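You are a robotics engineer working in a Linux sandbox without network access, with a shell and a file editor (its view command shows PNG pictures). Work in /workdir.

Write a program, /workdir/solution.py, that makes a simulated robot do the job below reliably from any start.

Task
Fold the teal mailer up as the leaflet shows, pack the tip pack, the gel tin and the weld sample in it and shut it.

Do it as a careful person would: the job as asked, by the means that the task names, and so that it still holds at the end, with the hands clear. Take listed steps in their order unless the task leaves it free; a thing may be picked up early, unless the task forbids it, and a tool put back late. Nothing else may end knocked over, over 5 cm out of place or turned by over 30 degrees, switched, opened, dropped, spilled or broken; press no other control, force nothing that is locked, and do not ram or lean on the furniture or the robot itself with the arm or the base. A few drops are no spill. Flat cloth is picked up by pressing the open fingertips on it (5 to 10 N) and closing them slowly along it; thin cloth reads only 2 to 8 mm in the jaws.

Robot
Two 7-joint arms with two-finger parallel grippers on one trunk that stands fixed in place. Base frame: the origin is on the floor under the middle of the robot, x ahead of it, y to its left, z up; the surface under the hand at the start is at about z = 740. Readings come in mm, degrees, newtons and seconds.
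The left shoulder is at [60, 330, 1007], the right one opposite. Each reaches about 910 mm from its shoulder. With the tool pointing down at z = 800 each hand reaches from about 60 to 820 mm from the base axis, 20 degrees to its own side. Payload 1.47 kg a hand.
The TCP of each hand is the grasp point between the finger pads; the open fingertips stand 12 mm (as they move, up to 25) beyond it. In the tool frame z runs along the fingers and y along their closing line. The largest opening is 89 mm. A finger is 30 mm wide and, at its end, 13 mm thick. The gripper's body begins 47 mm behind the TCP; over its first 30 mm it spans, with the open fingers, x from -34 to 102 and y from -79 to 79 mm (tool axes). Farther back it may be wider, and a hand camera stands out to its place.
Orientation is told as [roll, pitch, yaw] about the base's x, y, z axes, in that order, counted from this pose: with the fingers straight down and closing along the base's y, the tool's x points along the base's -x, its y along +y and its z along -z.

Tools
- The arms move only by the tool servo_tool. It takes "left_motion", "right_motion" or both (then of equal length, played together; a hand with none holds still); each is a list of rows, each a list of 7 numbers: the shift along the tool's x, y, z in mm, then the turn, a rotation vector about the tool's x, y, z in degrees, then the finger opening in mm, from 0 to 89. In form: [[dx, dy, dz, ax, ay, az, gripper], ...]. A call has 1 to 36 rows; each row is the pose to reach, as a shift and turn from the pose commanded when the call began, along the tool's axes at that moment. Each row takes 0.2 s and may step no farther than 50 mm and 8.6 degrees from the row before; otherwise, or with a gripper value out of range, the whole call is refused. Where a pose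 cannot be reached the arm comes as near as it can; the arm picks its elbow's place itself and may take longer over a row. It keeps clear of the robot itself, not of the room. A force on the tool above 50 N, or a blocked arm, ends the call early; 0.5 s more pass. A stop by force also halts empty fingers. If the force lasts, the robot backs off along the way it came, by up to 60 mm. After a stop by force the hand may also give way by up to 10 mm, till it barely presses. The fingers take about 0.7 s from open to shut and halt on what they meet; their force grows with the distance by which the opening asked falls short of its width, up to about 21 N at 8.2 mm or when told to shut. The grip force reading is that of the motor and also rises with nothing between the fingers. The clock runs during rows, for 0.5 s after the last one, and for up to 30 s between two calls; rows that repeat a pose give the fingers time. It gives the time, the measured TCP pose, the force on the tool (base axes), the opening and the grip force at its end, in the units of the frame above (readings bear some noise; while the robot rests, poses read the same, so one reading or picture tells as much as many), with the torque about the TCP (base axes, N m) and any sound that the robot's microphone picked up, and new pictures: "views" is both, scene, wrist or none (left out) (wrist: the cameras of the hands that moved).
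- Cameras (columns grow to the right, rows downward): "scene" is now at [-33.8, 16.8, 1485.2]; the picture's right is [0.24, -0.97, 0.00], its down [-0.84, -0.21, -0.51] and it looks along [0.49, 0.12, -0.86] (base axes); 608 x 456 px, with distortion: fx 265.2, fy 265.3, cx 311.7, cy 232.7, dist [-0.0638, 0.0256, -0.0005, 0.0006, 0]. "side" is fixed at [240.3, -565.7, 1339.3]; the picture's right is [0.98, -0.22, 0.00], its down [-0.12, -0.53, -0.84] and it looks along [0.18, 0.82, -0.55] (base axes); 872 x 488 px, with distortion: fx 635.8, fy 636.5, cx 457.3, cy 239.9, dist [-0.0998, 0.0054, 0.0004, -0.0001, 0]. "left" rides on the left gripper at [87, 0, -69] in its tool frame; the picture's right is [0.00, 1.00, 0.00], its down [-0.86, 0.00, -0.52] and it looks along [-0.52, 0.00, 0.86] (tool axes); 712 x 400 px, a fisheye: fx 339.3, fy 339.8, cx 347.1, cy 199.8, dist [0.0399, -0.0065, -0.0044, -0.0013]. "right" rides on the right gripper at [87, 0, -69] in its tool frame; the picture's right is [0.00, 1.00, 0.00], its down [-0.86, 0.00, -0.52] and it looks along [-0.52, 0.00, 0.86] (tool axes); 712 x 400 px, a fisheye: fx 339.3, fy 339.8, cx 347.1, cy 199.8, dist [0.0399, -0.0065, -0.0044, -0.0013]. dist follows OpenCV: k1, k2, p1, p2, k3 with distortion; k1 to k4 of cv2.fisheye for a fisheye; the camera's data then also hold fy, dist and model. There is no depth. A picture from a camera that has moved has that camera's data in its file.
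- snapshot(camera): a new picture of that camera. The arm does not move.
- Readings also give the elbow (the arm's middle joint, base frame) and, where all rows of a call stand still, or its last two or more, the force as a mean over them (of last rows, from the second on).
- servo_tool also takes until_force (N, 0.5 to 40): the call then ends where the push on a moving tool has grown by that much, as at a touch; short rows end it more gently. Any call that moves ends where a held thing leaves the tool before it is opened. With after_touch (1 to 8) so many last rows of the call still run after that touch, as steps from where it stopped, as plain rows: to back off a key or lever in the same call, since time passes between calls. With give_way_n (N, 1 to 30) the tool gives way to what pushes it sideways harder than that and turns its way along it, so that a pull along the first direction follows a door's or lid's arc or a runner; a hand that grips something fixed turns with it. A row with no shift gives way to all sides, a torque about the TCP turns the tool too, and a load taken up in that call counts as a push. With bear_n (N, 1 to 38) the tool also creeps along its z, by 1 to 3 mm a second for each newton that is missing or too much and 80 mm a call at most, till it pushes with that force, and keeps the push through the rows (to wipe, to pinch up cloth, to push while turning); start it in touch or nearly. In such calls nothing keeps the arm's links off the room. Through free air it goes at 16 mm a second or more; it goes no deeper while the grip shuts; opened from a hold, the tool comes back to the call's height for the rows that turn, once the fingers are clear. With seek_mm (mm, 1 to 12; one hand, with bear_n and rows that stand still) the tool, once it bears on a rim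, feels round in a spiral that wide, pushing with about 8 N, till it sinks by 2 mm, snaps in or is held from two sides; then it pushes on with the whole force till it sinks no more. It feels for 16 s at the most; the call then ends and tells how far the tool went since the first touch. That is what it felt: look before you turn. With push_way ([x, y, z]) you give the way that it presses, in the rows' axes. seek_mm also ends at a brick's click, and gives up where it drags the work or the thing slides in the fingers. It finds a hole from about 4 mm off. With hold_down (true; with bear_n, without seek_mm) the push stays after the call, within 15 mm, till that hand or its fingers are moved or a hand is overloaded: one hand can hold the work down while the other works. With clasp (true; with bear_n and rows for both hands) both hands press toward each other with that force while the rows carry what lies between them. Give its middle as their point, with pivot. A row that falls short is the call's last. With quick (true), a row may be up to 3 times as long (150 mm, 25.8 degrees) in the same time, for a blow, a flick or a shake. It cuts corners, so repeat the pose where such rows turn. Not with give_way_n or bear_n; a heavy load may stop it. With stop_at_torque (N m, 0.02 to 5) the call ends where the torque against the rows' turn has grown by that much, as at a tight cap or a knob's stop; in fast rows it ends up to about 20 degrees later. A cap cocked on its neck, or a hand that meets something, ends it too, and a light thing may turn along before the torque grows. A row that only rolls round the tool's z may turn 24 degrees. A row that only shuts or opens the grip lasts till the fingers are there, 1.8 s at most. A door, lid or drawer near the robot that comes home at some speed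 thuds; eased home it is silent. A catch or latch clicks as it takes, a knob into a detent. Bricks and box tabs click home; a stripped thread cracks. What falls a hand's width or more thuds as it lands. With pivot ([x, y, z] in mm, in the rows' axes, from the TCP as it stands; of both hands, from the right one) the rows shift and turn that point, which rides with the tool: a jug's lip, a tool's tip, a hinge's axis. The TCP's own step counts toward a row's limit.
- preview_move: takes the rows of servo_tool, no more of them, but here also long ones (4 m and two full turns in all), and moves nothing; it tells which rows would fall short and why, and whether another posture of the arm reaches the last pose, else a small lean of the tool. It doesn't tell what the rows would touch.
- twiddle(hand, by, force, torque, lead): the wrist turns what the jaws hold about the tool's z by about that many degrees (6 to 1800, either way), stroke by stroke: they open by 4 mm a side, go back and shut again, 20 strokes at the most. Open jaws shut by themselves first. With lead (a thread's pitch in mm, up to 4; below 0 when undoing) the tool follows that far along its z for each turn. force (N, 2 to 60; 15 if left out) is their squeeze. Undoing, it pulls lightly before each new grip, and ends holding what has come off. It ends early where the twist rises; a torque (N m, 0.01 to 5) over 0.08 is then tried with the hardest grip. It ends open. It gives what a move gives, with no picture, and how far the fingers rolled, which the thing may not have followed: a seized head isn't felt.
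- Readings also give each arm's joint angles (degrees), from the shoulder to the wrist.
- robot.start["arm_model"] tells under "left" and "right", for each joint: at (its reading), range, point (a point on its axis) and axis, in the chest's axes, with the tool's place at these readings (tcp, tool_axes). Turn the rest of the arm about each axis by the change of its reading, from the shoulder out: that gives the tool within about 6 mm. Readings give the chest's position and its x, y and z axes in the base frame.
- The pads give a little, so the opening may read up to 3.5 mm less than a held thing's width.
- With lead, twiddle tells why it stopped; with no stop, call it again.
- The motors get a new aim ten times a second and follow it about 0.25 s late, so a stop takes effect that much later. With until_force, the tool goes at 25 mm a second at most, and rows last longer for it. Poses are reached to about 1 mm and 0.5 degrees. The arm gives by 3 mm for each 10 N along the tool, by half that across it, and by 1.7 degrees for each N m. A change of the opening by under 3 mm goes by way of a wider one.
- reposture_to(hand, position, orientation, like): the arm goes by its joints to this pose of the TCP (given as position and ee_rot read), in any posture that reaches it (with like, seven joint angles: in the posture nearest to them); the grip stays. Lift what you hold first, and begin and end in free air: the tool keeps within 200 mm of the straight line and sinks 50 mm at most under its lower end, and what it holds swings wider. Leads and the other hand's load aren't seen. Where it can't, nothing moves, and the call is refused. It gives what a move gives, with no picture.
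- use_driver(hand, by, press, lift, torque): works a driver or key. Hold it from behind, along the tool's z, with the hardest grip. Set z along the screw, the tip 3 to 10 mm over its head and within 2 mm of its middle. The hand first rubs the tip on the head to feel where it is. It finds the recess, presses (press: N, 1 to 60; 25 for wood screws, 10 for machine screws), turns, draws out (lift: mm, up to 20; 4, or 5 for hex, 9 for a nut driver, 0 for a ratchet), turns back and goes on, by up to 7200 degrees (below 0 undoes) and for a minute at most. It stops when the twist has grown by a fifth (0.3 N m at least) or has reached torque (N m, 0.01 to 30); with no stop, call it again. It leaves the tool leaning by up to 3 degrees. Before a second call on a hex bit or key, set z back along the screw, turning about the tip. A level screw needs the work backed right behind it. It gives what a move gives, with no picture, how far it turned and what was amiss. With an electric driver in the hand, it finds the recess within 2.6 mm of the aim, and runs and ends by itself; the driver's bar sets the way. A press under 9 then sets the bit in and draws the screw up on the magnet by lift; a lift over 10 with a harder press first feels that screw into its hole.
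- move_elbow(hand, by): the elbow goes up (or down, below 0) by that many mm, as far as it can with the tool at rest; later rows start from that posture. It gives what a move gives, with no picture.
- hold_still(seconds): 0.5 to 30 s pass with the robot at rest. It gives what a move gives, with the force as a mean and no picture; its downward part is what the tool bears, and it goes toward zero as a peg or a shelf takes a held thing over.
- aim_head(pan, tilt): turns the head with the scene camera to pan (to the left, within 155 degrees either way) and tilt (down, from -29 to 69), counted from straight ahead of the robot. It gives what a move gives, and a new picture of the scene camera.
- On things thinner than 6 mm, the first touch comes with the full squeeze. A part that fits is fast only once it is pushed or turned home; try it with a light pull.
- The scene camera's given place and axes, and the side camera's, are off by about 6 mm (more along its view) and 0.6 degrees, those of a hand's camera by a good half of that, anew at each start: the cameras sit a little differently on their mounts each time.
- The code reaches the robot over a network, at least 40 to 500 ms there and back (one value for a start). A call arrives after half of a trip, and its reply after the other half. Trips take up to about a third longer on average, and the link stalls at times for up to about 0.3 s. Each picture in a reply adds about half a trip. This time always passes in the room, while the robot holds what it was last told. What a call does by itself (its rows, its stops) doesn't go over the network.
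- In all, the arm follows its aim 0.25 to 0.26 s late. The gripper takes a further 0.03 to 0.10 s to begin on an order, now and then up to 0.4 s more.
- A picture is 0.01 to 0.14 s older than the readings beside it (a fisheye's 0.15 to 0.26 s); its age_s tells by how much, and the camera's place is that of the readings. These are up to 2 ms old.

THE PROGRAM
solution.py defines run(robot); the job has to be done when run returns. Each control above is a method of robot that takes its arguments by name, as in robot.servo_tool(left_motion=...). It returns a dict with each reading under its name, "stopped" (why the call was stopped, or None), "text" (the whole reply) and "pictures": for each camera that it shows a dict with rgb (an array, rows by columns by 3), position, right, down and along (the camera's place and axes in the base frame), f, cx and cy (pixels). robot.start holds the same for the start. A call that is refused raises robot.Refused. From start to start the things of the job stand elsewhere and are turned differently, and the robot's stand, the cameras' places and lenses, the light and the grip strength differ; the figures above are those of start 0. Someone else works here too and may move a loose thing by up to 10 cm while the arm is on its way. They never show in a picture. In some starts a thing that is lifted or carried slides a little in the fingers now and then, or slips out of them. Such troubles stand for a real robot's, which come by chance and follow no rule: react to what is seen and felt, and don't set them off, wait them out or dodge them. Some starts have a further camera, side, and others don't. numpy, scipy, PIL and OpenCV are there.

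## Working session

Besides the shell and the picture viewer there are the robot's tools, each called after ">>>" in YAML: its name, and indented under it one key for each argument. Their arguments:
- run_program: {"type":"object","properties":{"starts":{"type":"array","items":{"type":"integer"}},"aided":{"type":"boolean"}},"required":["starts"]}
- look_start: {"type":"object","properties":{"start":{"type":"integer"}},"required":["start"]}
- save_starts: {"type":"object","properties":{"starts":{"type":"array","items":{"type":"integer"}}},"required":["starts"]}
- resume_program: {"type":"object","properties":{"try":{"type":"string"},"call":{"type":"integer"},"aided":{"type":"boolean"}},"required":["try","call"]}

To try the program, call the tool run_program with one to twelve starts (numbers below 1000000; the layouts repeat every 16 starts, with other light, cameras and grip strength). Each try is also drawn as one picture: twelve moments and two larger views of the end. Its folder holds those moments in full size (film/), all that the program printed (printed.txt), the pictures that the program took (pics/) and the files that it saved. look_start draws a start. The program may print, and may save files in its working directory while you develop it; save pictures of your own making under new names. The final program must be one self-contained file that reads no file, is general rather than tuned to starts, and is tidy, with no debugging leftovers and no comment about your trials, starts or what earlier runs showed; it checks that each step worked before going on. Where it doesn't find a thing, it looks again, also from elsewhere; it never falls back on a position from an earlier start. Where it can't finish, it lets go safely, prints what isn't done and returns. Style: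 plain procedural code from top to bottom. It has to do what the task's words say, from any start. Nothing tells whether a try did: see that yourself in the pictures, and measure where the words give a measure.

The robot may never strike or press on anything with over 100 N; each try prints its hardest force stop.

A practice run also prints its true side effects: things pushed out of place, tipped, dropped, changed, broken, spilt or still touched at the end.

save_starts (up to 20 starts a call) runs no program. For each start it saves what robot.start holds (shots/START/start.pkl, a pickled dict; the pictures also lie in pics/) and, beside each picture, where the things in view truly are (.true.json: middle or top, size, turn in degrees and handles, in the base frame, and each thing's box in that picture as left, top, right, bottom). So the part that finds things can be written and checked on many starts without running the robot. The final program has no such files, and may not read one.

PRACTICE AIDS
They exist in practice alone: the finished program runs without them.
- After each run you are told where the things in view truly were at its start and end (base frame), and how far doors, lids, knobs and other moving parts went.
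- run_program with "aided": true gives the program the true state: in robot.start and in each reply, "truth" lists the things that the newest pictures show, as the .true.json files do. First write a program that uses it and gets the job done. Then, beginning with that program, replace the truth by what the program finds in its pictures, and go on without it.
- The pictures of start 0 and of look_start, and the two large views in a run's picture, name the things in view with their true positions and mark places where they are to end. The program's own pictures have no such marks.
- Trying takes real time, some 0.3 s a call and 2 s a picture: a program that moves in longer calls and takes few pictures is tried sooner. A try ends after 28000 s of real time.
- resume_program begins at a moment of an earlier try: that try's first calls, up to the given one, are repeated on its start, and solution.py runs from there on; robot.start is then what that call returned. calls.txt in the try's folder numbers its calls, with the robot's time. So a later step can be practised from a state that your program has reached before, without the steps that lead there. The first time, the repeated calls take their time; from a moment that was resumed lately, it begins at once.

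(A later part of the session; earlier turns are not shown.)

>>> run_program:
  starts: [128,129,130,131,132,133,134,135,136,137,138,139]

```text
start 128: the program ran to its end; ended at 1530 s after 720 calls; force stops 0; side effects: none; picture: runs/068_start128/film.png
truly, at the start (base frame, mm): teal mailer middle [403.0, 234.0, 741.0], turned -86.0 degrees; tip pack middle [325.0, -50.0, 748.0], turned 165.0 degrees; teal mailer inside top [407.0, 234.0, 743.0], turned -86.0 degrees; gel tin middle [529.0, 3.0, 749.0], turned -124.0 degrees; weld sample middle [588.0, -79.0, 749.0], turned 147.0 degrees; teal mailer back wall middle [483.0, 239.0, 741.0], turned to -0.0 degrees (shut 90.0, open 0.0); teal mailer left back ear middle [473.0, 351.0, 741.0], turned to 0.0 degrees (shut 90.0, open 0.0); teal mailer lid middle [562.0, 245.0, 741.0], turned to -0.0 degrees (shut 90.0, open 0.0); teal mailer left outer wall middle [394.0, 356.0, 741.0], turned to -0.0 degrees (shut 90.0, open 0.0); teal mailer left lid wing middle [555.0, 348.0, 741.0], turned to 0.0 degrees (shut 90.0, open 0.0); teal mailer left wall top middle [392.0, 388.0, 741.0], turned to -0.0 degrees (shut 90.0, open 0.0); teal mailer right back ear middle [490.0, 127.0, 741.0], turned to 0.0 degrees (shut 90.0, open 0.0); teal mailer front wall middle [323.0, 228.0, 741.0], turned to 0.0 degrees (shut 90.0, open 0.0); teal mailer left inner wall middle [389.0, 419.0, 741.0], turned to -0.0 degrees (shut 90.0, open 0.0); teal mailer left front ear middle [316.0, 340.0, 741.0], turned to -0.0 degrees (shut 90.0, open 0.0); teal mailer right lid wing middle [570.0, 142.0, 741.0], turned to 0.0 degrees (shut 90.0, open 0.0)
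truly, at the end (base frame, mm): teal mailer middle [370.0, 257.0, 741.0], turned -109.0 degrees; tip pack middle [388.0, 296.0, 751.0], turned 160.0 degrees; teal mailer inside top [373.0, 255.0, 743.0], turned -109.0 degrees; gel tin middle [360.0, 216.0, 752.0], turned -66.0 degrees; weld sample middle [370.0, 259.0, 752.0], turned 160.0 degrees; teal mailer left wall top middle [400.0, 342.0, 800.0], turned to 79.9 degrees (shut 90.0, open 0.0); teal mailer left front ear middle [370.0, 352.0, 771.0], turned to 89.4 degrees (shut 90.0, open 0.0); teal mailer left lid wing middle [398.0, 333.0, 776.0], turned to 91.4 degrees (shut 90.0, open 0.0); teal mailer left outer wall middle [401.0, 345.0, 771.0], turned to 89.6 degrees (shut 90.0, open 0.0); teal mailer left inner wall middle [398.0, 338.0, 773.0], turned to 99.3 degrees (shut 90.0, open 0.0); practice torch middle [416.0, 670.0, 801.0], turned -90.0 degrees; teal mailer left back ear middle [426.0, 332.0, 769.0], turned to 89.5 degrees (shut 90.0, open 0.0); teal mailer lid middle [370.0, 256.0, 797.0], turned to 91.3 degrees (shut 90.0, open 0.0); teal mailer front wall middle [319.0, 274.0, 770.0], turned to 86.1 degrees (shut 90.0, open 0.0); teal mailer tuck flap middle [323.0, 273.0, 769.0], turned to 88.1 degrees (shut 90.0, open 0.0); teal mailer back wall middle [418.0, 240.0, 771.0], turned to 91.3 degrees (shut 90.0, open 0.0)
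truly, parts that move: teal mailer back wall turns from 90 (shut) to 0 (open) degrees: -0 at the start, -0 to 147.2 on the way, 91.3 at the end; teal mailer left back ear turns from 90 (shut) to 0 (open) degrees: 0 at the start, -26 to 142.7 on the way, 89.5 at the end; teal mailer lid turns from 90 (shut) to 0 (open) degrees: -0 at the start, -3.1 to 91.3 on the way, 91.3 at the end; teal mailer left outer wall turns from 90 (shut) to 0 (open) degrees: -0 at the start, -0.1 to 90.5 on the way, 89.6 at the end; teal mailer left lid wing turns from 90 (shut) to 0 (open) degrees: 0 at the start, 0 to 159.8 on the way, 91.4 at the end; teal mailer left wall top turns from 90 (shut) to 0 (open) degrees: -0 at the start, -0.4 to 90.5 on the way, 79.9 at the end; teal mailer right back ear turns from 90 (shut) to 0 (open) degrees: 0 at the start, -26 to 144.9 on the way, 89.5 at the end; teal mailer front wall turns from 90 (shut) to 0 (open) degrees: 0 at the start, 0 to 147.4 on the way, 86.1 at the end
The mailer is folded, packed and shut.

start 129: the program ran to its end; ended at 1494 s after 805 calls; force stops 0; side effects: none; picture: runs/068_start129/film.png
truly, at the start (base frame, mm): teal mailer middle [438.0, 93.0, 741.0], turned -6.0 degrees; tip pack middle [375.0, -129.0, 748.0], turned 112.0 degrees; teal mailer inside top [438.0, 97.0, 743.0], turned -6.0 degrees; gel tin middle [412.0, -229.0, 749.0], turned -172.0 degrees; weld sample middle [469.0, -102.0, 749.0], turned 88.0 degrees; teal mailer back wall middle [446.0, 174.0, 741.0], turned to -0.0 degrees (shut 90.0, open 0.0); teal mailer front wall middle [430.0, 14.0, 741.0], turned to 0.0 degrees (shut 90.0, open 0.0); teal mailer right outer wall middle [560.0, 81.0, 741.0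], turned to -0.0 degrees (shut 90.0, open 0.0); teal mailer right back ear middle [558.0, 161.0, 741.0], turned to 0.0 degrees (shut 90.0, open 0.0); teal mailer right front ear middle [542.0, 3.0, 741.0], turned to -0.0 degrees (shut 90.0, open 0.0); teal mailer left outer wall middle [316.0, 106.0, 741.0], turned to -0.0 degrees (shut 90.0, open 0.0); teal mailer left back ear middle [334.0, 184.0, 741.0], turned to 0.0 degrees (shut 90.0, open 0.0); teal mailer lid middle [454.0, 252.0, 741.0], turned to -0.0 degrees (shut 90.0, open 0.0); teal mailer right wall top middle [592.0, 78.0, 741.0], turned to -0.0 degrees (shut 90.0, open 0.0); teal mailer left front ear middle [318.0, 26.0, 741.0], turned to -0.0 degrees (shut 90.0, open 0.0); teal mailer left wall top middle [284.0, 109.0, 741.0], turned to -0.0 degrees (shut 90.0, open 0.0)
truly, at the end (base frame, mm): teal mailer middle [376.0, 254.0, 741.0], turned -110.0 degrees; tip pack middle [394.0, 293.0, 751.0], turned 159.0 degrees; teal mailer inside top [380.0, 252.0, 743.0], turned -110.0 degrees; gel tin middle [362.0, 213.0, 752.0], turned -100.0 degrees; weld sample middle [375.0, 255.0, 752.0], turned 160.0 degrees; practice torch middle [366.0, 570.0, 801.0], turned -90.0 degrees; teal mailer left wall top middle [407.0, 339.0, 800.0], turned to 77.9 degrees (shut 90.0, open 0.0); teal mailer left front ear middle [377.0, 349.0, 771.0], turned to 89.4 degrees (shut 90.0, open 0.0); teal mailer left lid wing middle [405.0, 330.0, 776.0], turned to 92.2 degrees (shut 90.0, open 0.0); teal mailer left outer wall middle [408.0, 342.0, 771.0], turned to 89.6 degrees (shut 90.0, open 0.0); teal mailer left inner wall middle [406.0, 335.0, 773.0], turned to 101.2 degrees (shut 90.0, open 0.0); teal mailer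 left back ear middle [433.0, 329.0, 769.0], turned to 89.5 degrees (shut 90.0, open 0.0); teal mailer lid middle [376.0, 254.0, 797.0], turned to 91.3 degrees (shut 90.0, open 0.0); teal mailer front wall middle [325.0, 272.0, 770.0], turned to 84.0 degrees (shut 90.0, open 0.0); teal mailer tuck flap middle [330.0, 270.0, 769.0], turned to 88.1 degrees (shut 90.0, open 0.0); teal mailer back wall middle [424.0, 236.0, 771.0], turned to 91.3 degrees (shut 90.0, open 0.0)
truly, parts that move: teal mailer back wall turns from 90 (shut) to 0 (open) degrees: -0 at the start, -0.1 to 146.8 on the way, 91.3 at the end; teal mailer front wall turns from 90 (shut) to 0 (open) degrees: 0 at the start, 0 to 149.4 on the way, 84 at the end; teal mailer right outer wall turns from 90 (shut) to 0 (open) degrees: -0 at the start, -0.1 to 90.5 on the way, 89.6 at the end; teal mailer right back ear turns from 90 (shut) to 0 (open) degrees: 0 at the start, -24.6 to 148.6 on the way, 89.5 at the end; teal mailer right front ear turns from 90 (shut) to 0 (open) degrees: -0 at the start, -37.8 to 147.8 on the way, 89.4 at the end; teal mailer left outer wall turns from 90 (shut) to 0 (open) degrees: -0 at the start, -0.1 to 90.6 on the way, 89.6 at the end; teal mailer left back ear turns from 90 (shut) to 0 (open) degrees: 0 at the start, -24.6 to 143.8 on the way, 89.5 at the end; teal mailer lid turns from 90 (shut) to 0 (open) degrees: -0 at the start, -3.4 to 91.3 on the way, 91.3 at the end
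The mailer is folded, packed and shut.

start 130: the program ran to its end; ended at 1281 s after 754 calls; force stops 0; side effects: none; picture: runs/068_start130/film.png
truly, at the start (base frame, mm): teal mailer middle [339.0, 164.0, 741.0], turned -103.0 degrees; tip pack middle [440.0, -152.0, 748.0], turned 7.0 degrees; teal mailer inside top [343.0, 163.0, 743.0], turned -103.0 degrees; gel tin middle [531.0, -38.0, 749.0], turned 91.0 degrees; weld sample middle [264.0, -149.0, 749.0], turned 100.0 degrees; teal mailer left back ear middle [441.0, 256.0, 741.0], turned to 0.0 degrees (shut 90.0, open 0.0); teal mailer left lid wing middle [518.0, 229.0, 741.0], turned to 0.0 degrees (shut 90.0, open 0.0); teal mailer left outer wall middle [366.0, 283.0, 741.0], turned to -0.0 degrees (shut 90.0, open 0.0); teal mailer left wall top middle [373.0, 315.0, 741.0], turned to -0.0 degrees (shut 90.0, open 0.0); teal mailer left inner wall middle [380.0, 345.0, 741.0], turned to -0.0 degrees (shut 90.0, open 0.0); teal mailer back wall middle [418.0, 146.0, 741.0], turned to -0.0 degrees (shut 90.0, open 0.0); teal mailer lid middle [495.0, 129.0, 741.0], turned to -0.0 degrees (shut 90.0, open 0.0); teal mailer left front ear middle [287.0, 291.0, 741.0], turned to -0.0 degrees (shut 90.0, open 0.0); teal mailer tuck flap middle [568.0, 112.0, 741.0], turned to -0.0 degrees (shut 90.0, open 0.0); teal mailer right lid wing middle [472.0, 28.0, 741.0], turned to 0.0 degrees (shut 90.0, open 0.0); teal mailer front wall middle [261.0, 181.0, 741.0], turned to 0.0 degrees (shut 90.0, open 0.0)
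truly, at the end (base frame, mm): teal mailer middle [377.0, 259.0, 741.0], turned -107.0 degrees; tip pack middle [393.0, 302.0, 751.0], turned -18.0 degrees; teal mailer inside top [380.0, 258.0, 743.0], turned -107.0 degrees; gel tin middle [367.0, 216.0, 752.0], turned 154.0 degrees; weld sample middle [380.0, 261.0, 752.0], turned 163.0 degrees; teal mailer left wall top middle [403.0, 345.0, 800.0], turned to 77.8 degrees (shut 90.0, open 0.0); practice torch middle [366.0, 620.0, 801.0], turned -90.0 degrees; teal mailer left front ear middle [373.0, 354.0, 771.0], turned to 89.4 degrees (shut 90.0, open 0.0); teal mailer left lid wing middle [401.0, 337.0, 776.0], turned to 92.1 degrees (shut 90.0, open 0.0); teal mailer left outer wall middle [404.0, 349.0, 771.0], turned to 89.6 degrees (shut 90.0, open 0.0); teal mailer left inner wall middle [402.0, 342.0, 773.0], turned to 101.3 degrees (shut 90.0, open 0.0); teal mailer left back ear middle [430.0, 337.0, 769.0], turned to 89.5 degrees (shut 90.0, open 0.0); teal mailer lid middle [377.0, 259.0, 797.0], turned to 91.3 degrees (shut 90.0, open 0.0); teal mailer front wall middle [325.0, 275.0, 770.0], turned to 85.6 degrees (shut 90.0, open 0.0); teal mailer tuck flap middle [330.0, 273.0, 769.0], turned to 88.1 degrees (shut 90.0, open 0.0); teal mailer back wall middle [425.0, 244.0, 771.0], turned to 91.3 degrees (shut 90.0, open 0.0)
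truly, parts that move: teal mailer left back ear turns from 90 (shut) to 0 (open) degrees: 0 at the start, -24.3 to 144 on the way, 89.5 at the end; teal mailer left lid wing turns from 90 (shut) to 0 (open) degrees: 0 at the start, 0 to 163.9 on the way, 92.1 at the end; teal mailer left outer wall turns from 90 (shut) to 0 (open) degrees: -0 at the start, -0.1 to 90.7 on the way, 89.6 at the end; teal mailer left wall top turns from 90 (shut) to 0 (open) degrees: -0 at the start, -0.2 to 88.7 on the way, 77.8 at the end; teal mailer left inner wall turns from 90 (shut) to 0 (open) degrees: -0 at the start, -6.6 to 117.8 on the way, 101.3 at the end; teal mailer back wall turns from 90 (shut) to 0 (open) degrees: -0 at the start, -0 to 146.7 on the way, 91.3 at the end; teal mailer lid turns from 90 (shut) to 0 (open) degrees: -0 at the start, -1.2 to 91.3 on the way, 91.3 at the end; teal mailer left front ear turns from 90 (shut) to 0 (open) degrees: -0 at the start, -32.2 to 153.1 on the way, 89.4 at the end
Trouble with packing the tip pack: the tip pack has moved.
The mailer is folded, packed and shut.

start 131: the program ran to its end; ended at 1371 s after 751 calls; force stops 0; side effects: none; picture: runs/068_start131/film.png
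truly, at the start (base frame, mm): teal mailer middle [418.0, 141.0, 741.0], turned -127.0 degrees; tip pack middle [567.0, -114.0, 748.0], turned -78.0 degrees; teal mailer inside top [422.0, 139.0, 743.0], turned -127.0 degrees; gel tin middle [341.0, -183.0, 749.0], turned 98.0 degrees; weld sample middle [468.0, -142.0, 749.0], turned -24.0 degrees; teal mailer right lid wing middle [483.0, -38.0, 741.0], turned to 0.0 degrees (shut 90.0, open 0.0); teal mailer front wall middle [355.0, 190.0, 741.0], turned to 0.0 degrees (shut 90.0, open 0.0); teal mailer left outer wall middle [493.0, 239.0, 741.0], turned to -0.0 degrees (shut 90.0, open 0.0); teal mailer left front ear middle [424.0, 279.0, 741.0], turned to -0.0 degrees (shut 90.0, open 0.0); teal mailer back wall middle [483.0, 92.0, 741.0], turned to -0.0 degrees (shut 90.0, open 0.0); teal mailer right back ear middle [413.0, 4.0, 741.0], turned to 0.0 degrees (shut 90.0, open 0.0); teal mailer left wall top middle [513.0, 264.0, 741.0], turned to -0.0 degrees (shut 90.0, open 0.0); teal mailer left back ear middle [550.0, 183.0, 741.0], turned to 0.0 degrees (shut 90.0, open 0.0); teal mailer right inner wall middle [305.0, -7.0, 741.0], turned to -0.0 degrees (shut 90.0, open 0.0); teal mailer left inner wall middle [532.0, 289.0, 741.0], turned to -0.0 degrees (shut 90.0, open 0.0); teal mailer right outer wall middle [344.0, 44.0, 741.0], turned to -0.0 degrees (shut 90.0, open 0.0)
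truly, at the end (base frame, mm): teal mailer middle [417.0, 265.0, 741.0], turned -107.0 degrees; tip pack middle [436.0, 306.0, 751.0], turned -18.0 degrees; teal mailer inside top [421.0, 263.0, 743.0], turned -107.0 degrees; gel tin middle [409.0, 222.0, 752.0], turned 164.0 degrees; weld sample middle [417.0, 268.0, 752.0], turned -17.0 degrees; teal mailer left wall top middle [444.0, 351.0, 800.0], turned to 78.1 degrees (shut 90.0, open 0.0); practice torch middle [466.0, 620.0, 801.0], turned -90.0 degrees; teal mailer left front ear middle [415.0, 360.0, 771.0], turned to 89.4 degrees (shut 90.0, open 0.0); teal mailer left lid wing middle [443.0, 343.0, 776.0], turned to 89.9 degrees (shut 90.0, open 0.0); teal mailer left outer wall middle [445.0, 354.0, 771.0], turned to 89.6 degrees (shut 90.0, open 0.0); teal mailer left inner wall middle [443.0, 347.0, 773.0], turned to 101.1 degrees (shut 90.0, open 0.0); teal mailer left back ear middle [471.0, 342.0, 769.0], turned to 89.5 degrees (shut 90.0, open 0.0); teal mailer lid middle [418.0, 265.0, 797.0], turned to 91.3 degrees (shut 90.0, open 0.0); teal mailer front wall middle [366.0, 281.0, 770.0], turned to 85.9 degrees (shut 90.0, open 0.0); teal mailer tuck flap middle [371.0, 279.0, 769.0], turned to 88.1 degrees (shut 90.0, open 0.0); teal mailer back wall middle [466.0, 249.0, 771.0], turned to 91.3 degrees (shut 90.0, open 0.0)
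truly, parts that move: teal mailer right lid wing turns from 90 (shut) to 0 (open) degrees: 0 at the start, 0 to 160.6 on the way, 91.2 at the end; teal mailer front wall turns from 90 (shut) to 0 (open) degrees: 0 at the start, 0 to 150.1 on the way, 85.9 at the end; teal mailer left outer wall turns from 90 (shut) to 0 (open) degrees: -0 at the start, -0.1 to 90.5 on the way, 89.6 at the end; teal mailer left front ear turns from 90 (shut) to 0 (open) degrees: -0 at the start, -41 to 151.1 on the way, 89.4 at the end; teal mailer back wall turns from 90 (shut) to 0 (open) degrees: -0 at the start, -0 to 145.9 on the way, 91.3 at the end; teal mailer right back ear turns from 90 (shut) to 0 (open) degrees: 0 at the start, -21.8 to 145.6 on the way, 89.5 at the end; teal mailer left wall top turns from 90 (shut) to 0 (open) degrees: -0 at the start, -2.9 to 88 on the way, 78.1 at the end; teal mailer left back ear turns from 90 (shut) to 0 (open) degrees: 0 at the start, -21.8 to 144.2 on the way, 89.5 at the end
The mailer is folded, packed and shut.

start 132: the program ran to its end; ended at 1331 s after 798 calls; force stops 0; side effects: none; picture: runs/068_start132/film.png
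truly, at the start (base frame, mm): teal mailer middle [413.0, 117.0, 741.0], turned -61.0 degrees; tip pack middle [434.0, -178.0, 748.0], turned 100.0 degrees; teal mailer inside top [416.0, 119.0, 743.0], turned -61.0 degrees; gel tin middle [403.0, -300.0, 749.0], turned -118.0 degrees; weld sample middle [608.0, -246.0, 749.0], turned -131.0 degrees; teal mailer back wall middle [483.0, 157.0, 741.0], turned to -0.0 degrees (shut 90.0, open 0.0); teal mailer right outer wall middle [473.0, 10.0, 741.0], turned to -0.0 degrees (shut 90.0, open 0.0); teal mailer right back ear middle [537.0, 58.0, 741.0], turned to 0.0 degrees (shut 90.0, open 0.0); teal mailer front wall middle [343.0, 78.0, 741.0], turned to 0.0 degrees (shut 90.0, open 0.0); teal mailer right wall top middle [489.0, -18.0, 741.0], turned to -0.0 degrees (shut 90.0, open 0.0); teal mailer right front ear middle [399.0, -20.0, 741.0], turned to -0.0 degrees (shut 90.0, open 0.0); teal mailer lid middle [552.0, 196.0, 741.0], turned to -0.0 degrees (shut 90.0, open 0.0); teal mailer right lid wing middle [603.0, 106.0, 741.0], turned to 0.0 degrees (shut 90.0, open 0.0); teal mailer right inner wall middle [504.0, -45.0, 741.0], turned to -0.0 degrees (shut 90.0, open 0.0); teal mailer left back ear middle [426.0, 254.0, 741.0], turned to 0.0 degrees (shut 90.0, open 0.0); teal mailer left outer wall middle [353.0, 224.0, 741.0], turned to -0.0 degrees (shut 90.0, open 0.0)
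truly, at the end (base frame, mm): teal mailer middle [379.0, 218.0, 741.0], turned -115.0 degrees; tip pack middle [398.0, 259.0, 751.0], turned 154.0 degrees; teal mailer inside top [382.0, 216.0, 743.0], turned -115.0 degrees; gel tin middle [368.0, 179.0, 752.0], turned -34.0 degrees; weld sample middle [381.0, 222.0, 752.0], turned -24.0 degrees; practice torch middle [417.0, 520.0, 801.0], turned -90.0 degrees; teal mailer left wall top middle [416.0, 300.0, 800.0], turned to 76.6 degrees (shut 90.0, open 0.0); teal mailer left front ear middle [390.0, 312.0, 769.0], turned to 89.5 degrees (shut 90.0, open 0.0); teal mailer left outer wall middle [418.0, 303.0, 771.0], turned to 89.7 degrees (shut 90.0, open 0.0); teal mailer left lid wing middle [414.0, 292.0, 776.0], turned to 89.5 degrees (shut 90.0, open 0.0); teal mailer left inner wall middle [415.0, 297.0, 773.0], turned to 102.5 degrees (shut 90.0, open 0.0); teal mailer left back ear middle [442.0, 288.0, 769.0], turned to 89.5 degrees (shut 90.0, open 0.0); teal mailer lid middle [379.0, 218.0, 797.0], turned to 91.3 degrees (shut 90.0, open 0.0); teal mailer front wall middle [331.0, 240.0, 770.0], turned to 89.0 degrees (shut 90.0, open 0.0); teal mailer tuck flap middle [334.0, 239.0, 769.0], turned to 88.2 degrees (shut 90.0, open 0.0); teal mailer back wall middle [425.0, 197.0, 771.0], turned to 91.3 degrees (shut 90.0, open 0.0)
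truly, parts that move: teal mailer back wall turns from 90 (shut) to 0 (open) degrees: -0 at the start, -0 to 146.1 on the way, 91.3 at the end; teal mailer right outer wall turns from 90 (shut) to 0 (open) degrees: -0 at the start, -0.1 to 90.5 on the way, 89.6 at the end; teal mailer right back ear turns from 90 (shut) to 0 (open) degrees: 0 at the start, -22.8 to 147.5 on the way, 89.5 at the end; teal mailer front wall turns from 90 (shut) to 0 (open) degrees: 0 at the start, 0 to 158.9 on the way, 89 at the end; teal mailer right wall top turns from 90 (shut) to 0 (open) degrees: -0 at the start, -0.6 to 91.5 on the way, 82.5 at the end; teal mailer right front ear turns from 90 (shut) to 0 (open) degrees: -0 at the start, -71.3 to 151.5 on the way, 89.4 at the end; teal mailer lid turns from 90 (shut) to 0 (open) degrees: -0 at the start, -1.1 to 91.3 on the way, 91.3 at the end; teal mailer right lid wing turns from 90 (shut) to 0 (open) degrees: 0 at the start, 0 to 162.4 on the way, 91.5 at the end
Trouble with packing the tip pack: the tip pack has moved.
The mailer is folded, packed and shut.

start 133: the program ran to its end; ended at 1374 s after 719 calls; force stops 0; side effects: none; picture: runs/068_start133/film.png
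truly, at the start (base frame, mm): teal mailer middle [478.0, 233.0, 741.0], turned -108.0 degrees; tip pack middle [380.0, -85.0, 748.0], turned 45.0 degrees; teal mailer inside top [482.0, 232.0, 743.0], turned -108.0 degrees; gel tin middle [481.0, -25.0, 749.0], turned -89.0 degrees; weld sample middle [571.0, -96.0, 749.0], turned -123.0 degrees; teal mailer left outer wall middle [517.0, 349.0, 741.0], turned to -0.0 degrees (shut 90.0, open 0.0); teal mailer left wall top middle [527.0, 380.0, 741.0], turned to -0.0 degrees (shut 90.0, open 0.0); teal mailer left front ear middle [438.0, 365.0, 741.0], turned to -0.0 degrees (shut 90.0, open 0.0); teal mailer left inner wall middle [537.0, 410.0, 741.0], turned to -0.0 degrees (shut 90.0, open 0.0); teal mailer left back ear middle [588.0, 315.0, 741.0], turned to 0.0 degrees (shut 90.0, open 0.0); teal mailer right inner wall middle [419.0, 56.0, 741.0], turned to -0.0 degrees (shut 90.0, open 0.0); teal mailer front wall middle [402.0, 258.0, 741.0], turned to 0.0 degrees (shut 90.0, open 0.0); teal mailer right lid wing middle [597.0, 85.0, 741.0], turned to 0.0 degrees (shut 90.0, open 0.0); teal mailer right back ear middle [517.0, 101.0, 741.0], turned to 0.0 degrees (shut 90.0, open 0.0); teal mailer right wall top middle [429.0, 86.0, 741.0], turned to -0.0 degrees (shut 90.0, open 0.0); teal mailer back wall middle [554.0, 207.0, 741.0], turned to -0.0 degrees (shut 90.0, open 0.0)
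truly, at the end (base frame, mm): teal mailer middle [419.0, 214.0, 741.0], turned -115.0 degrees; tip pack middle [438.0, 253.0, 751.0], turned 154.0 degrees; teal mailer inside top [422.0, 213.0, 743.0], turned -115.0 degrees; gel tin middle [401.0, 176.0, 752.0], turned -79.0 degrees; weld sample middle [421.0, 217.0, 752.0], turned -25.0 degrees; teal mailer left wall top middle [457.0, 296.0, 800.0], turned to 79.2 degrees (shut 90.0, open 0.0); practice torch middle [466.0, 670.0, 801.0], turned -90.0 degrees; teal mailer left front ear middle [430.0, 308.0, 769.0], turned to 89.4 degrees (shut 90.0, open 0.0); teal mailer left outer wall middle [458.0, 299.0, 771.0], turned to 89.6 degrees (shut 90.0, open 0.0); teal mailer left lid wing middle [454.0, 287.0, 776.0], turned to 92.7 degrees (shut 90.0, open 0.0); teal mailer left inner wall middle [455.0, 292.0, 773.0], turned to 100.0 degrees (shut 90.0, open 0.0); teal mailer left back ear middle [483.0, 284.0, 769.0], turned to 89.5 degrees (shut 90.0, open 0.0); teal mailer lid middle [419.0, 214.0, 797.0], turned to 91.3 degrees (shut 90.0, open 0.0); teal mailer front wall middle [372.0, 236.0, 770.0], turned to 89.0 degrees (shut 90.0, open 0.0); teal mailer tuck flap middle [374.0, 235.0, 769.0], turned to 88.2 degrees (shut 90.0, open 0.0); teal mailer back wall middle [465.0, 193.0, 771.0], turned to 91.3 degrees (shut 90.0, open 0.0)
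truly, parts that move: teal mailer left outer wall turns from 90 (shut) to 0 (open) degrees: -0 at the start, -0.1 to 90.6 on the way, 89.6 at the end; teal mailer left wall top turns from 90 (shut) to 0 (open) degrees: -0 at the start, -0 to 91 on the way, 79.2 at the end; teal mailer left front ear turns from 90 (shut) to 0 (open) degrees: -0 at the start, -48.7 to 153.4 on the way, 89.4 at the end; teal mailer left inner wall turns from 90 (shut) to 0 (open) degrees: -0 at the start, -9.9 to 118.8 on the way, 100 at the end; teal mailer left back ear turns from 90 (shut) to 0 (open) degrees: 0 at the start, -24.8 to 142.6 on the way, 89.5 at the end; teal mailer right inner wall turns from 90 (shut) to 0 (open) degrees: -0 at the start, -3.2 to 119.1 on the way, 97.3 at the end; teal mailer front wall turns from 90 (shut) to 0 (open) degrees: 0 at the start, 0 to 152.2 on the way, 89 at the end; teal mailer right lid wing turns from 90 (shut) to 0 (open) degrees: 0 at the start, 0 to 161 on the way, 91.5 at the end
The mailer is folded, packed and shut.

start 134: the program ran to its end; ended at 1498 s after 747 calls; force stops 0; side effects: none; picture: runs/068_start134/film.png
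truly, at the start (base frame, mm): teal mailer middle [356.0, 191.0, 741.0], turned -87.0 degrees; tip pack middle [318.0, -100.0, 748.0], turned 40.0 degrees; teal mailer inside top [360.0, 192.0, 743.0], turned -87.0 degrees; gel tin middle [546.0, 7.0, 749.0], turned -179.0 degrees; weld sample middle [474.0, -100.0, 749.0], turned 172.0 degrees; teal mailer left back ear middle [429.0, 308.0, 741.0], turned to 0.0 degrees (shut 90.0, open 0.0); teal mailer left lid wing middle [510.0, 303.0, 741.0], turned to 0.0 degrees (shut 90.0, open 0.0); teal mailer left outer wall middle [349.0, 314.0, 741.0], turned to -0.0 degrees (shut 90.0, open 0.0); teal mailer back wall middle [436.0, 196.0, 741.0], turned to -0.0 degrees (shut 90.0, open 0.0); teal mailer left wall top middle [348.0, 346.0, 741.0], turned to -0.0 degrees (shut 90.0, open 0.0); teal mailer lid middle [515.0, 200.0, 741.0], turned to -0.0 degrees (shut 90.0, open 0.0); teal mailer left inner wall middle [346.0, 378.0, 741.0], turned to -0.0 degrees (shut 90.0, open 0.0); teal mailer left front ear middle [271.0, 300.0, 741.0], turned to -0.0 degrees (shut 90.0, open 0.0); teal mailer tuck flap middle [590.0, 204.0, 741.0], turned to -0.0 degrees (shut 90.0, open 0.0); teal mailer front wall middle [275.0, 187.0, 741.0], turned to 0.0 degrees (shut 90.0, open 0.0); teal mailer right inner wall middle [365.0, 5.0, 741.0], turned to -0.0 degrees (shut 90.0, open 0.0)
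truly, at the end (base frame, mm): teal mailer middle [374.0, 256.0, 741.0], turned -109.0 degrees; tip pack middle [386.0, 299.0, 751.0], turned 160.0 degrees; teal mailer inside top [378.0, 255.0, 743.0], turned -109.0 degrees; gel tin middle [362.0, 217.0, 752.0], turned -120.0 degrees; weld sample middle [374.0, 260.0, 752.0], turned 161.0 degrees; teal mailer left wall top middle [403.0, 341.0, 800.0], turned to 74.8 degrees (shut 90.0, open 0.0); teal mailer left lid wing middle [401.0, 333.0, 776.0], turned to 90.9 degrees (shut 90.0, open 0.0); teal mailer left outer wall middle [404.0, 344.0, 771.0], turned to 89.7 degrees (shut 90.0, open 0.0); teal mailer left front ear middle [375.0, 351.0, 769.0], turned to 89.5 degrees (shut 90.0, open 0.0); teal mailer left inner wall middle [402.0, 338.0, 773.0], turned to 104.2 degrees (shut 90.0, open 0.0); practice torch middle [417.0, 670.0, 801.0], turned -90.0 degrees; teal mailer left back ear middle [430.0, 332.0, 769.0], turned to 89.5 degrees (shut 90.0, open 0.0); teal mailer lid middle [374.0, 256.0, 797.0], turned to 91.3 degrees (shut 90.0, open 0.0); teal mailer front wall middle [325.0, 273.0, 770.0], turned to 89.0 degrees (shut 90.0, open 0.0); teal mailer tuck flap middle [327.0, 272.0, 769.0], turned to 88.2 degrees (shut 90.0, open 0.0); teal mailer back wall middle [422.0, 239.0, 771.0], turned to 91.3 degrees (shut 90.0, open 0.0)
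truly, parts that move: teal mailer left back ear turns from 90 (shut) to 0 (open) degrees: 0 at the start, -26.7 to 142.7 on the way, 89.5 at the end; teal mailer left lid wing turns from 90 (shut) to 0 (open) degrees: 0 at the start, 0 to 159.5 on the way, 90.9 at the end; teal mailer left outer wall turns from 90 (shut) to 0 (open) degrees: -0 at the start, -0.1 to 90.5 on the way, 89.7 at the end; teal mailer back wall turns from 90 (shut) to 0 (open) degrees: -0 at the start, -0 to 147.5 on the way, 91.3 at the end; teal mailer left wall top turns from 90 (shut) to 0 (open) degrees: -0 at the start, -0 to 81.5 on the way, 74.8 at the end; teal mailer lid turns from 90 (shut) to 0 (open) degrees: -0 at the start, -1.8 to 91.3 on the way, 91.3 at the end; teal mailer left inner wall turns from 90 (shut) to 0 (open) degrees: -0 at the start, -10.8 to 119.4 on the way, 104.2 at the end; teal mailer left front ear turns from 90 (shut) to 0 (open) degrees: -0 at the start, -70.5 to 157.2 on the way, 89.5 at the end
Trouble with folding the lid's left wing: a finger met the side wall.
The mailer is folded, packed and shut.

start 135: the program ran to its end; ended at 2040 s after 955 calls; force stops 1, the hardest at 50 N; side effects: none; picture: runs/068_start135/film.png
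truly, at the start (base frame, mm): teal mailer middle [548.0, 218.0, 741.0], turned 52.0 degrees; tip pack middle [649.0, -30.0, 748.0], turned -74.0 degrees; teal mailer inside top [545.0, 220.0, 743.0], turned 52.0 degrees; gel tin middle [398.0, -109.0, 749.0], turned -41.0 degrees; weld sample middle [563.0, -55.0, 749.0], turned -126.0 degrees; teal mailer left back ear middle [416.0, 179.0, 741.0], turned to 0.0 degrees (shut 90.0, open 0.0); teal mailer left lid wing middle [359.0, 236.0, 741.0], turned to 0.0 degrees (shut 90.0, open 0.0); teal mailer back wall middle [485.0, 268.0, 741.0], turned to -0.0 degrees (shut 90.0, open 0.0); teal mailer lid middle [423.0, 317.0, 741.0], turned to -0.0 degrees (shut 90.0, open 0.0); teal mailer left outer wall middle [472.0, 122.0, 741.0], turned to -0.0 degrees (shut 90.0, open 0.0); teal mailer left wall top middle [452.0, 96.0, 741.0], turned to -0.0 degrees (shut 90.0, open 0.0); teal mailer left inner wall middle [432.0, 72.0, 741.0], turned to -0.0 degrees (shut 90.0, open 0.0); teal mailer tuck flap middle [364.0, 364.0, 741.0], turned to -0.0 degrees (shut 90.0, open 0.0); teal mailer left front ear middle [540.0, 80.0, 741.0], turned to -0.0 degrees (shut 90.0, open 0.0); teal mailer right lid wing middle [487.0, 398.0, 741.0], turned to 0.0 degrees (shut 90.0, open 0.0); teal mailer right back ear middle [556.0, 355.0, 741.0], turned to 0.0 degrees (shut 90.0, open 0.0)
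truly, at the end (base frame, mm): teal mailer middle [421.0, 259.0, 741.0], turned -109.0 degrees; tip pack middle [433.0, 303.0, 751.0], turned -19.0 degrees; teal mailer inside top [425.0, 257.0, 743.0], turned -109.0 degrees; gel tin middle [414.0, 215.0, 752.0], turned 22.0 degrees; weld sample middle [422.0, 261.0, 752.0], turned -19.0 degrees; teal mailer left wall top middle [450.0, 344.0, 800.0], turned to 84.7 degrees (shut 90.0, open 0.0); teal mailer left front ear middle [422.0, 354.0, 769.0], turned to 89.4 degrees (shut 90.0, open 0.0); teal mailer left lid wing middle [448.0, 336.0, 776.0], turned to 91.7 degrees (shut 90.0, open 0.0); practice torch middle [467.0, 670.0, 801.0], turned -90.0 degrees; teal mailer left outer wall middle [451.0, 347.0, 771.0], turned to 89.5 degrees (shut 90.0, open 0.0); teal mailer left inner wall middle [449.0, 341.0, 772.0], turned to 94.5 degrees (shut 90.0, open 0.0); teal mailer left back ear middle [477.0, 335.0, 769.0], turned to 89.5 degrees (shut 90.0, open 0.0); teal mailer lid middle [421.0, 259.0, 797.0], turned to 91.3 degrees (shut 90.0, open 0.0); teal mailer front wall middle [372.0, 275.0, 770.0], turned to 89.0 degrees (shut 90.0, open 0.0); teal mailer tuck flap middle [375.0, 274.0, 769.0], turned to 88.2 degrees (shut 90.0, open 0.0); teal mailer back wall middle [469.0, 243.0, 771.0], turned to 91.3 degrees (shut 90.0, open 0.0)
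truly, parts that move: teal mailer left back ear turns from 90 (shut) to 0 (open) degrees: 0 at the start, -23.5 to 144.4 on the way, 89.5 at the end; teal mailer left lid wing turns from 90 (shut) to 0 (open) degrees: 0 at the start, 0 to 160.9 on the way, 91.7 at the end; teal mailer back wall turns from 90 (shut) to 0 (open) degrees: -0 at the start, -0 to 146.3 on the way, 91.3 at the end; teal mailer lid turns from 90 (shut) to 0 (open) degrees: -0 at the start, -0.2 to 91.3 on the way, 91.3 at the end; teal mailer left outer wall turns from 90 (shut) to 0 (open) degrees: -0 at the start, -0.1 to 90.5 on the way, 89.5 at the end; teal mailer left wall top turns from 90 (shut) to 0 (open) degrees: -0 at the start, -0 to 92.8 on the way, 84.7 at the end; teal mailer left inner wall turns from 90 (shut) to 0 (open) degrees: -0 at the start, -5.8 to 112.5 on the way, 94.5 at the end; teal mailer tuck flap turns from 90 (shut) to 0 (open) degrees: -0 at the start, -0 to 115 on the way, 88.2 at the end
Trouble with raising the front wall: the right hand cannot reach its place.
Trouble with turning the right ears in: stopped in row 2 (left hand): the force on the tool passed its limit at 50 N (the readings are from after the stop); the commanded pose is now the measured one.
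Trouble with packing the gel tin: the gel tin has moved.
The mailer is folded, packed and shut.

start 136: the program ran to its end; ended at 1365 s after 715 calls; force stops 0; side effects: none; picture: runs/068_start136/film.png
truly, at the start (base frame, mm): teal mailer middle [325.0, 281.0, 741.0], turned -91.0 degrees; tip pack middle [623.0, 97.0, 748.0], turned 41.0 degrees; teal mailer inside top [329.0, 281.0, 743.0], turned -91.0 degrees; gel tin middle [642.0, -60.0, 749.0], turned -180.0 degrees; weld sample middle [447.0, -34.0, 749.0], turned -133.0 degrees; teal mailer left lid wing middle [486.0, 382.0, 741.0], turned to 0.0 degrees (shut 90.0, open 0.0); teal mailer left back ear middle [405.0, 392.0, 741.0], turned to 0.0 degrees (shut 90.0, open 0.0); teal mailer lid middle [484.0, 279.0, 741.0], turned to -0.0 degrees (shut 90.0, open 0.0); teal mailer tuck flap middle [559.0, 278.0, 741.0], turned to -0.0 degrees (shut 90.0, open 0.0); teal mailer back wall middle [405.0, 280.0, 741.0], turned to -0.0 degrees (shut 90.0, open 0.0); teal mailer left outer wall middle [326.0, 403.0, 741.0], turned to -0.0 degrees (shut 90.0, open 0.0); teal mailer left wall top middle [327.0, 435.0, 741.0], turned to -0.0 degrees (shut 90.0, open 0.0); teal mailer left inner wall middle [327.0, 467.0, 741.0], turned to -0.0 degrees (shut 90.0, open 0.0); practice torch middle [417.0, 670.0, 801.0], turned -90.0 degrees; teal mailer right lid wing middle [483.0, 176.0, 741.0], turned to 0.0 degrees (shut 90.0, open 0.0); teal mailer right inner wall middle [323.0, 94.0, 741.0], turned to 0.0 degrees (shut 90.0, open 0.0)
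truly, at the end (base frame, mm): teal mailer middle [377.0, 280.0, 741.0], turned -104.0 degrees; tip pack middle [384.0, 322.0, 751.0], turned 165.0 degrees; teal mailer inside top [380.0, 279.0, 743.0], turned -104.0 degrees; gel tin middle [367.0, 238.0, 752.0], turned -113.0 degrees; weld sample middle [377.0, 283.0, 752.0], turned -14.0 degrees; teal mailer left wall top middle [399.0, 368.0, 800.0], turned to 80.6 degrees (shut 90.0, open 0.0); teal mailer left lid wing middle [398.0, 359.0, 776.0], turned to 91.6 degrees (shut 90.0, open 0.0); teal mailer left outer wall middle [400.0, 371.0, 771.0], turned to 89.6 degrees (shut 90.0, open 0.0); teal mailer left inner wall middle [398.0, 364.0, 772.0], turned to 98.6 degrees (shut 90.0, open 0.0); teal mailer left front ear middle [370.0, 375.0, 770.0], turned to 89.4 degrees (shut 90.0, open 0.0); teal mailer left back ear middle [427.0, 360.0, 769.0], turned to 89.5 degrees (shut 90.0, open 0.0); practice torch middle [417.0, 670.0, 801.0], turned -90.0 degrees; teal mailer lid middle [377.0, 280.0, 797.0], turned to 91.3 degrees (shut 90.0, open 0.0); teal mailer front wall middle [326.0, 293.0, 770.0], turned to 87.7 degrees (shut 90.0, open 0.0); teal mailer tuck flap middle [329.0, 292.0, 769.0], turned to 88.2 degrees (shut 90.0, open 0.0); teal mailer back wall middle [426.0, 268.0, 771.0], turned to 91.3 degrees (shut 90.0, open 0.0)
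truly, parts that move: teal mailer left lid wing turns from 90 (shut) to 0 (open) degrees: 0 at the start, 0 to 161.1 on the way, 91.6 at the end; teal mailer left back ear turns from 90 (shut) to 0 (open) degrees: 0 at the start, -21.2 to 146.3 on the way, 89.5 at the end; teal mailer lid turns from 90 (shut) to 0 (open) degrees: -0 at the start, -2.6 to 91.3 on the way, 91.3 at the end; teal mailer tuck flap turns from 90 (shut) to 0 (open) degrees: -0 at the start, -0 to 116.3 on the way, 88.2 at the end; teal mailer back wall turns from 90 (shut) to 0 (open) degrees: -0 at the start, -0 to 145.6 on the way, 91.3 at the end; teal mailer left outer wall turns from 90 (shut) to 0 (open) degrees: -0 at the start, -0.1 to 90.6 on the way, 89.6 at the end; teal mailer left wall top turns from 90 (shut) to 0 (open) degrees: -0 at the start, -0 to 92.5 on the way, 80.6 at the end; teal mailer left inner wall turns from 90 (shut) to 0 (open) degrees: -0 at the start, -12.6 to 113.5 on the way, 98.6 at the end
The mailer is folded, packed and shut.

start 137: the program ran to its end; ended at 1409 s after 739 calls; force stops 0; side effects: none; picture: runs/068_start137/film.png
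truly, at the start (base frame, mm): teal mailer middle [339.0, 279.0, 741.0], turned -72.0 degrees; tip pack middle [280.0, -48.0, 748.0], turned 10.0 degrees; teal mailer inside top [343.0, 280.0, 743.0], turned -72.0 degrees; gel tin middle [336.0, -122.0, 749.0], turned -141.0 degrees; weld sample middle [524.0, -73.0, 749.0], turned -49.0 degrees; teal mailer left lid wing middle [459.0, 426.0, 741.0], turned to 0.0 degrees (shut 90.0, open 0.0); teal mailer left back ear middle [379.0, 410.0, 741.0], turned to 0.0 degrees (shut 90.0, open 0.0); teal mailer lid middle [491.0, 328.0, 741.0], turned to -0.0 degrees (shut 90.0, open 0.0); teal mailer back wall middle [416.0, 304.0, 741.0], turned to -0.0 degrees (shut 90.0, open 0.0); teal mailer tuck flap middle [562.0, 352.0, 741.0], turned to -0.0 degrees (shut 90.0, open 0.0); teal mailer left outer wall middle [301.0, 395.0, 741.0], turned to -0.0 degrees (shut 90.0, open 0.0); teal mailer right inner wall middle [397.0, 102.0, 741.0], turned to -0.0 degrees (shut 90.0, open 0.0); teal mailer left wall top middle [291.0, 426.0, 741.0], turned to -0.0 degrees (shut 90.0, open 0.0); teal mailer right lid wing middle [523.0, 230.0, 741.0], turned to 0.0 degrees (shut 90.0, open 0.0); teal mailer right wall top middle [387.0, 131.0, 741.0], turned to -0.0 degrees (shut 90.0, open 0.0); teal mailer left inner wall middle [281.0, 456.0, 741.0], turned to -0.0 degrees (shut 90.0, open 0.0)
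truly, at the end (base frame, mm): teal mailer middle [362.0, 246.0, 741.0], turned -109.0 degrees; tip pack middle [374.0, 287.0, 751.0], turned -19.0 degrees; teal mailer inside top [365.0, 244.0, 743.0], turned -109.0 degrees; weld sample middle [362.0, 247.0, 752.0], turned -20.0 degrees; teal mailer left wall top middle [391.0, 331.0, 800.0], turned to 81.1 degrees (shut 90.0, open 0.0); teal mailer left front ear middle [361.0, 341.0, 771.0], turned to 89.4 degrees (shut 90.0, open 0.0); teal mailer left lid wing middle [389.0, 323.0, 776.0], turned to 90.2 degrees (shut 90.0, open 0.0); teal mailer left outer wall middle [392.0, 334.0, 771.0], turned to 89.6 degrees (shut 90.0, open 0.0); teal mailer left inner wall middle [390.0, 327.0, 772.0], turned to 98.1 degrees (shut 90.0, open 0.0); practice torch middle [367.0, 670.0, 801.0], turned -90.0 degrees; teal mailer left back ear middle [418.0, 322.0, 769.0], turned to 89.5 degrees (shut 90.0, open 0.0); teal mailer lid middle [362.0, 246.0, 797.0], turned to 91.3 degrees (shut 90.0, open 0.0); teal mailer front wall middle [311.0, 263.0, 770.0], turned to 85.0 degrees (shut 90.0, open 0.0); teal mailer tuck flap middle [315.0, 262.0, 769.0], turned to 88.1 degrees (shut 90.0, open 0.0); teal mailer back wall middle [410.0, 229.0, 771.0], turned to 91.3 degrees (shut 90.0, open 0.0); teal mailer right wall top middle [332.0, 161.0, 800.0], turned to 84.4 degrees (shut 90.0, open 0.0)
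truly, parts that move: teal mailer left lid wing turns from 90 (shut) to 0 (open) degrees: 0 at the start, 0 to 159 on the way, 90.2 at the end; teal mailer left back ear turns from 90 (shut) to 0 (open) degrees: 0 at the start, -23.2 to 145 on the way, 89.5 at the end; teal mailer lid turns from 90 (shut) to 0 (open) degrees: -0 at the start, -1.1 to 91.3 on the way, 91.3 at the end; teal mailer back wall turns from 90 (shut) to 0 (open) degrees: -0 at the start, -0 to 146.3 on the way, 91.3 at the end; teal mailer tuck flap turns from 90 (shut) to 0 (open) degrees: -0 at the start, -2.7 to 115.8 on the way, 88.1 at the end; teal mailer left outer wall turns from 90 (shut) to 0 (open) degrees: -0 at the start, -0.1 to 90.5 on the way, 89.6 at the end; teal mailer right inner wall turns from 90 (shut) to 0 (open) degrees: -0 at the start, -11.8 to 111.9 on the way, 94.8 at the end; teal mailer left wall top turns from 90 (shut) to 0 (open) degrees: -0 at the start, -0 to 92.8 on the way, 81.1 at the end
The mailer is folded, packed and shut.

start 138: the program ran to its end; ended at 1519 s after 837 calls; force stops 0; side effects: none; picture: runs/068_start138/film.png
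truly, at the start (base frame, mm): teal mailer middle [325.0, 155.0, 741.0], turned -68.0 degrees; tip pack middle [324.0, -168.0, 748.0], turned 170.0 degrees; teal mailer inside top [329.0, 157.0, 743.0], turned -68.0 degrees; gel tin middle [426.0, -144.0, 749.0], turned 2.0 degrees; weld sample middle [534.0, -118.0, 749.0], turned -175.0 degrees; leaflet middle [720.0, 174.0, 873.0], turned -92.0 degrees; teal mailer tuck flap middle [543.0, 242.0, 741.0], turned to -0.0 degrees (shut 90.0, open 0.0); teal mailer left lid wing middle [435.0, 310.0, 741.0], turned to 0.0 degrees (shut 90.0, open 0.0); teal mailer lid middle [473.0, 214.0, 741.0], turned to -0.0 degrees (shut 90.0, open 0.0); teal mailer right lid wing middle [511.0, 119.0, 741.0], turned to 0.0 degrees (shut 90.0, open 0.0); teal mailer right inner wall middle [394.0, -18.0, 741.0], turned to -0.0 degrees (shut 90.0, open 0.0); teal mailer left back ear middle [357.0, 289.0, 741.0], turned to 0.0 degrees (shut 90.0, open 0.0); teal mailer back wall middle [400.0, 185.0, 741.0], turned to -0.0 degrees (shut 90.0, open 0.0); teal mailer right wall top middle [382.0, 11.0, 741.0], turned to -0.0 degrees (shut 90.0, open 0.0); teal mailer right outer wall middle [370.0, 41.0, 741.0], turned to -0.0 degrees (shut 90.0, open 0.0); torch run card middle [724.0, 635.0, 873.0], turned -90.0 degrees
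truly, at the end (base frame, mm): teal mailer middle [350.0, 188.0, 741.0], turned -119.0 degrees; tip pack middle [374.0, 224.0, 751.0], turned 150.0 degrees; teal mailer inside top [353.0, 186.0, 743.0], turned -119.0 degrees; gel tin middle [331.0, 151.0, 752.0], turned 53.0 degrees; weld sample middle [351.0, 191.0, 752.0], turned -29.0 degrees; practice torch middle [366.0, 570.0, 801.0], turned -90.0 degrees; teal mailer left wall top middle [394.0, 267.0, 800.0], turned to 79.2 degrees (shut 90.0, open 0.0); teal mailer left front ear middle [367.0, 282.0, 770.0], turned to 89.4 degrees (shut 90.0, open 0.0); teal mailer left outer wall middle [396.0, 270.0, 771.0], turned to 89.6 degrees (shut 90.0, open 0.0); teal mailer left lid wing middle [391.0, 259.0, 776.0], turned to 91.2 degrees (shut 90.0, open 0.0); teal mailer left inner wall middle [392.0, 263.0, 773.0], turned to 100.0 degrees (shut 90.0, open 0.0); teal mailer left back ear middle [419.0, 253.0, 769.0], turned to 89.5 degrees (shut 90.0, open 0.0); teal mailer lid middle [350.0, 188.0, 797.0], turned to 91.3 degrees (shut 90.0, open 0.0); teal mailer front wall middle [304.0, 214.0, 770.0], turned to 86.7 degrees (shut 90.0, open 0.0); teal mailer tuck flap middle [307.0, 212.0, 769.0], turned to 88.2 degrees (shut 90.0, open 0.0); teal mailer right wall top middle [306.0, 109.0, 800.0], turned to 81.0 degrees (shut 90.0, open 0.0)
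truly, parts that move: teal mailer tuck flap turns from 90 (shut) to 0 (open) degrees: -0 at the start, -0.3 to 118.2 on the way, 88.2 at the end; teal mailer left lid wing turns from 90 (shut) to 0 (open) degrees: 0 at the start, 0 to 161.1 on the way, 91.2 at the end; teal mailer lid turns from 90 (shut) to 0 (open) degrees: -0 at the start, -2.7 to 91.3 on the way, 91.3 at the end; teal mailer right lid wing turns from 90 (shut) to 0 (open) degrees: 0 at the start, 0 to 161.5 on the way, 91.4 at the end; teal mailer right inner wall turns from 90 (shut) to 0 (open) degrees: -0 at the start, -4 to 118 on the way, 98.2 at the end; teal mailer left back ear turns from 90 (shut) to 0 (open) degrees: 0 at the start, -23.1 to 145.3 on the way, 89.5 at the end; teal mailer back wall turns from 90 (shut) to 0 (open) degrees: -0 at the start, -0 to 146.2 on the way, 91.3 at the end; teal mailer right wall top turns from 90 (shut) to 0 (open) degrees: -0 at the start, -1 to 89.8 on the way, 81 at the end
Trouble with packing the weld sample: the weld sample is not in the fingers.
Trouble with packing the weld sample: the weld sample is not in the fingers.
The mailer is folded, packed and shut.

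start 139: the program ran to its end; ended at 1339 s after 751 calls; force stops 0; side effects: none; picture: runs/068_start139/film.png
truly, at the start (base frame, mm): teal mailer middle [367.0, 165.0, 741.0], turned -90.0 degrees; tip pack middle [251.0, -191.0, 748.0], turned -174.0 degrees; teal mailer inside top [371.0, 165.0, 743.0], turned -90.0 degrees; gel tin middle [353.0, -122.0, 749.0], turned 15.0 degrees; weld sample middle [273.0, -77.0, 749.0], turned -141.0 degrees; teal mailer back wall middle [447.0, 165.0, 741.0], turned to -0.0 degrees (shut 90.0, open 0.0); teal mailer left back ear middle [445.0, 278.0, 741.0], turned to 0.0 degrees (shut 90.0, open 0.0); teal mailer left outer wall middle [366.0, 287.0, 741.0], turned to -0.0 degrees (shut 90.0, open 0.0); teal mailer right inner wall middle [367.0, -21.0, 741.0], turned to -0.0 degrees (shut 90.0, open 0.0); teal mailer lid middle [526.0, 166.0, 741.0], turned to -0.0 degrees (shut 90.0, open 0.0); teal mailer left wall top middle [366.0, 320.0, 741.0], turned to -0.0 degrees (shut 90.0, open 0.0); teal mailer left lid wing middle [526.0, 269.0, 741.0], turned to 0.0 degrees (shut 90.0, open 0.0); teal mailer front wall middle [286.0, 165.0, 741.0], turned to 0.0 degrees (shut 90.0, open 0.0); teal mailer left front ear middle [287.0, 277.0, 741.0], turned to -0.0 degrees (shut 90.0, open 0.0); teal mailer right wall top middle [367.0, 10.0, 741.0], turned to -0.0 degrees (shut 90.0, open 0.0); teal mailer left inner wall middle [366.0, 351.0, 741.0], turned to -0.0 degrees (shut 90.0, open 0.0)
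truly, at the end (base frame, mm): teal mailer middle [368.0, 261.0, 741.0], turned -109.0 degrees; tip pack middle [383.0, 302.0, 751.0], turned 159.0 degrees; teal mailer inside top [372.0, 260.0, 743.0], turned -109.0 degrees; gel tin middle [355.0, 222.0, 752.0], turned 71.0 degrees; weld sample middle [367.0, 263.0, 752.0], turned -15.0 degrees; teal mailer left wall top middle [398.0, 346.0, 800.0], turned to 74.4 degrees (shut 90.0, open 0.0); practice torch middle [366.0, 620.0, 801.0], turned -90.0 degrees; teal mailer left lid wing middle [396.0, 338.0, 776.0], turned to 91.3 degrees (shut 90.0, open 0.0); teal mailer left outer wall middle [399.0, 349.0, 771.0], turned to 89.7 degrees (shut 90.0, open 0.0); teal mailer left inner wall middle [397.0, 343.0, 773.0], turned to 104.6 degrees (shut 90.0, open 0.0); teal mailer left front ear middle [370.0, 356.0, 769.0], turned to 89.5 degrees (shut 90.0, open 0.0); teal mailer left back ear middle [425.0, 337.0, 769.0], turned to 89.5 degrees (shut 90.0, open 0.0); teal mailer lid middle [369.0, 261.0, 797.0], turned to 91.3 degrees (shut 90.0, open 0.0); teal mailer front wall middle [319.0, 278.0, 770.0], turned to 89.0 degrees (shut 90.0, open 0.0); teal mailer tuck flap middle [322.0, 277.0, 769.0], turned to 88.2 degrees (shut 90.0, open 0.0); teal mailer back wall middle [416.0, 244.0, 771.0], turned to 91.3 degrees (shut 90.0, open 0.0)
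truly, parts that move: teal mailer back wall turns from 90 (shut) to 0 (open) degrees: -0 at the start, -0 to 146.3 on the way, 91.3 at the end; teal mailer left back ear turns from 90 (shut) to 0 (open) degrees: 0 at the start, -23.4 to 139.4 on the way, 89.5 at the end; teal mailer left outer wall turns from 90 (shut) to 0 (open) degrees: -0 at the start, -0.1 to 90.5 on the way, 89.7 at the end; teal mailer right inner wall turns from 90 (shut) to 0 (open) degrees: -0 at the start, -11.8 to 119.1 on the way, 98 at the end; teal mailer lid turns from 90 (shut) to 0 (open) degrees: -0 at the start, -3.3 to 91.3 on the way, 91.3 at the end; teal mailer left wall top turns from 90 (shut) to 0 (open) degrees: -0 at the start, -0.2 to 83 on the way, 74.4 at the end; teal mailer left lid wing turns from 90 (shut) to 0 (open) degrees: 0 at the start, 0 to 160.8 on the way, 91.3 at the end; teal mailer front wall turns from 90 (shut) to 0 (open) degrees: 0 at the start, 0 to 151.9 on the way, 89 at the end
The mailer is folded, packed and shut.
```

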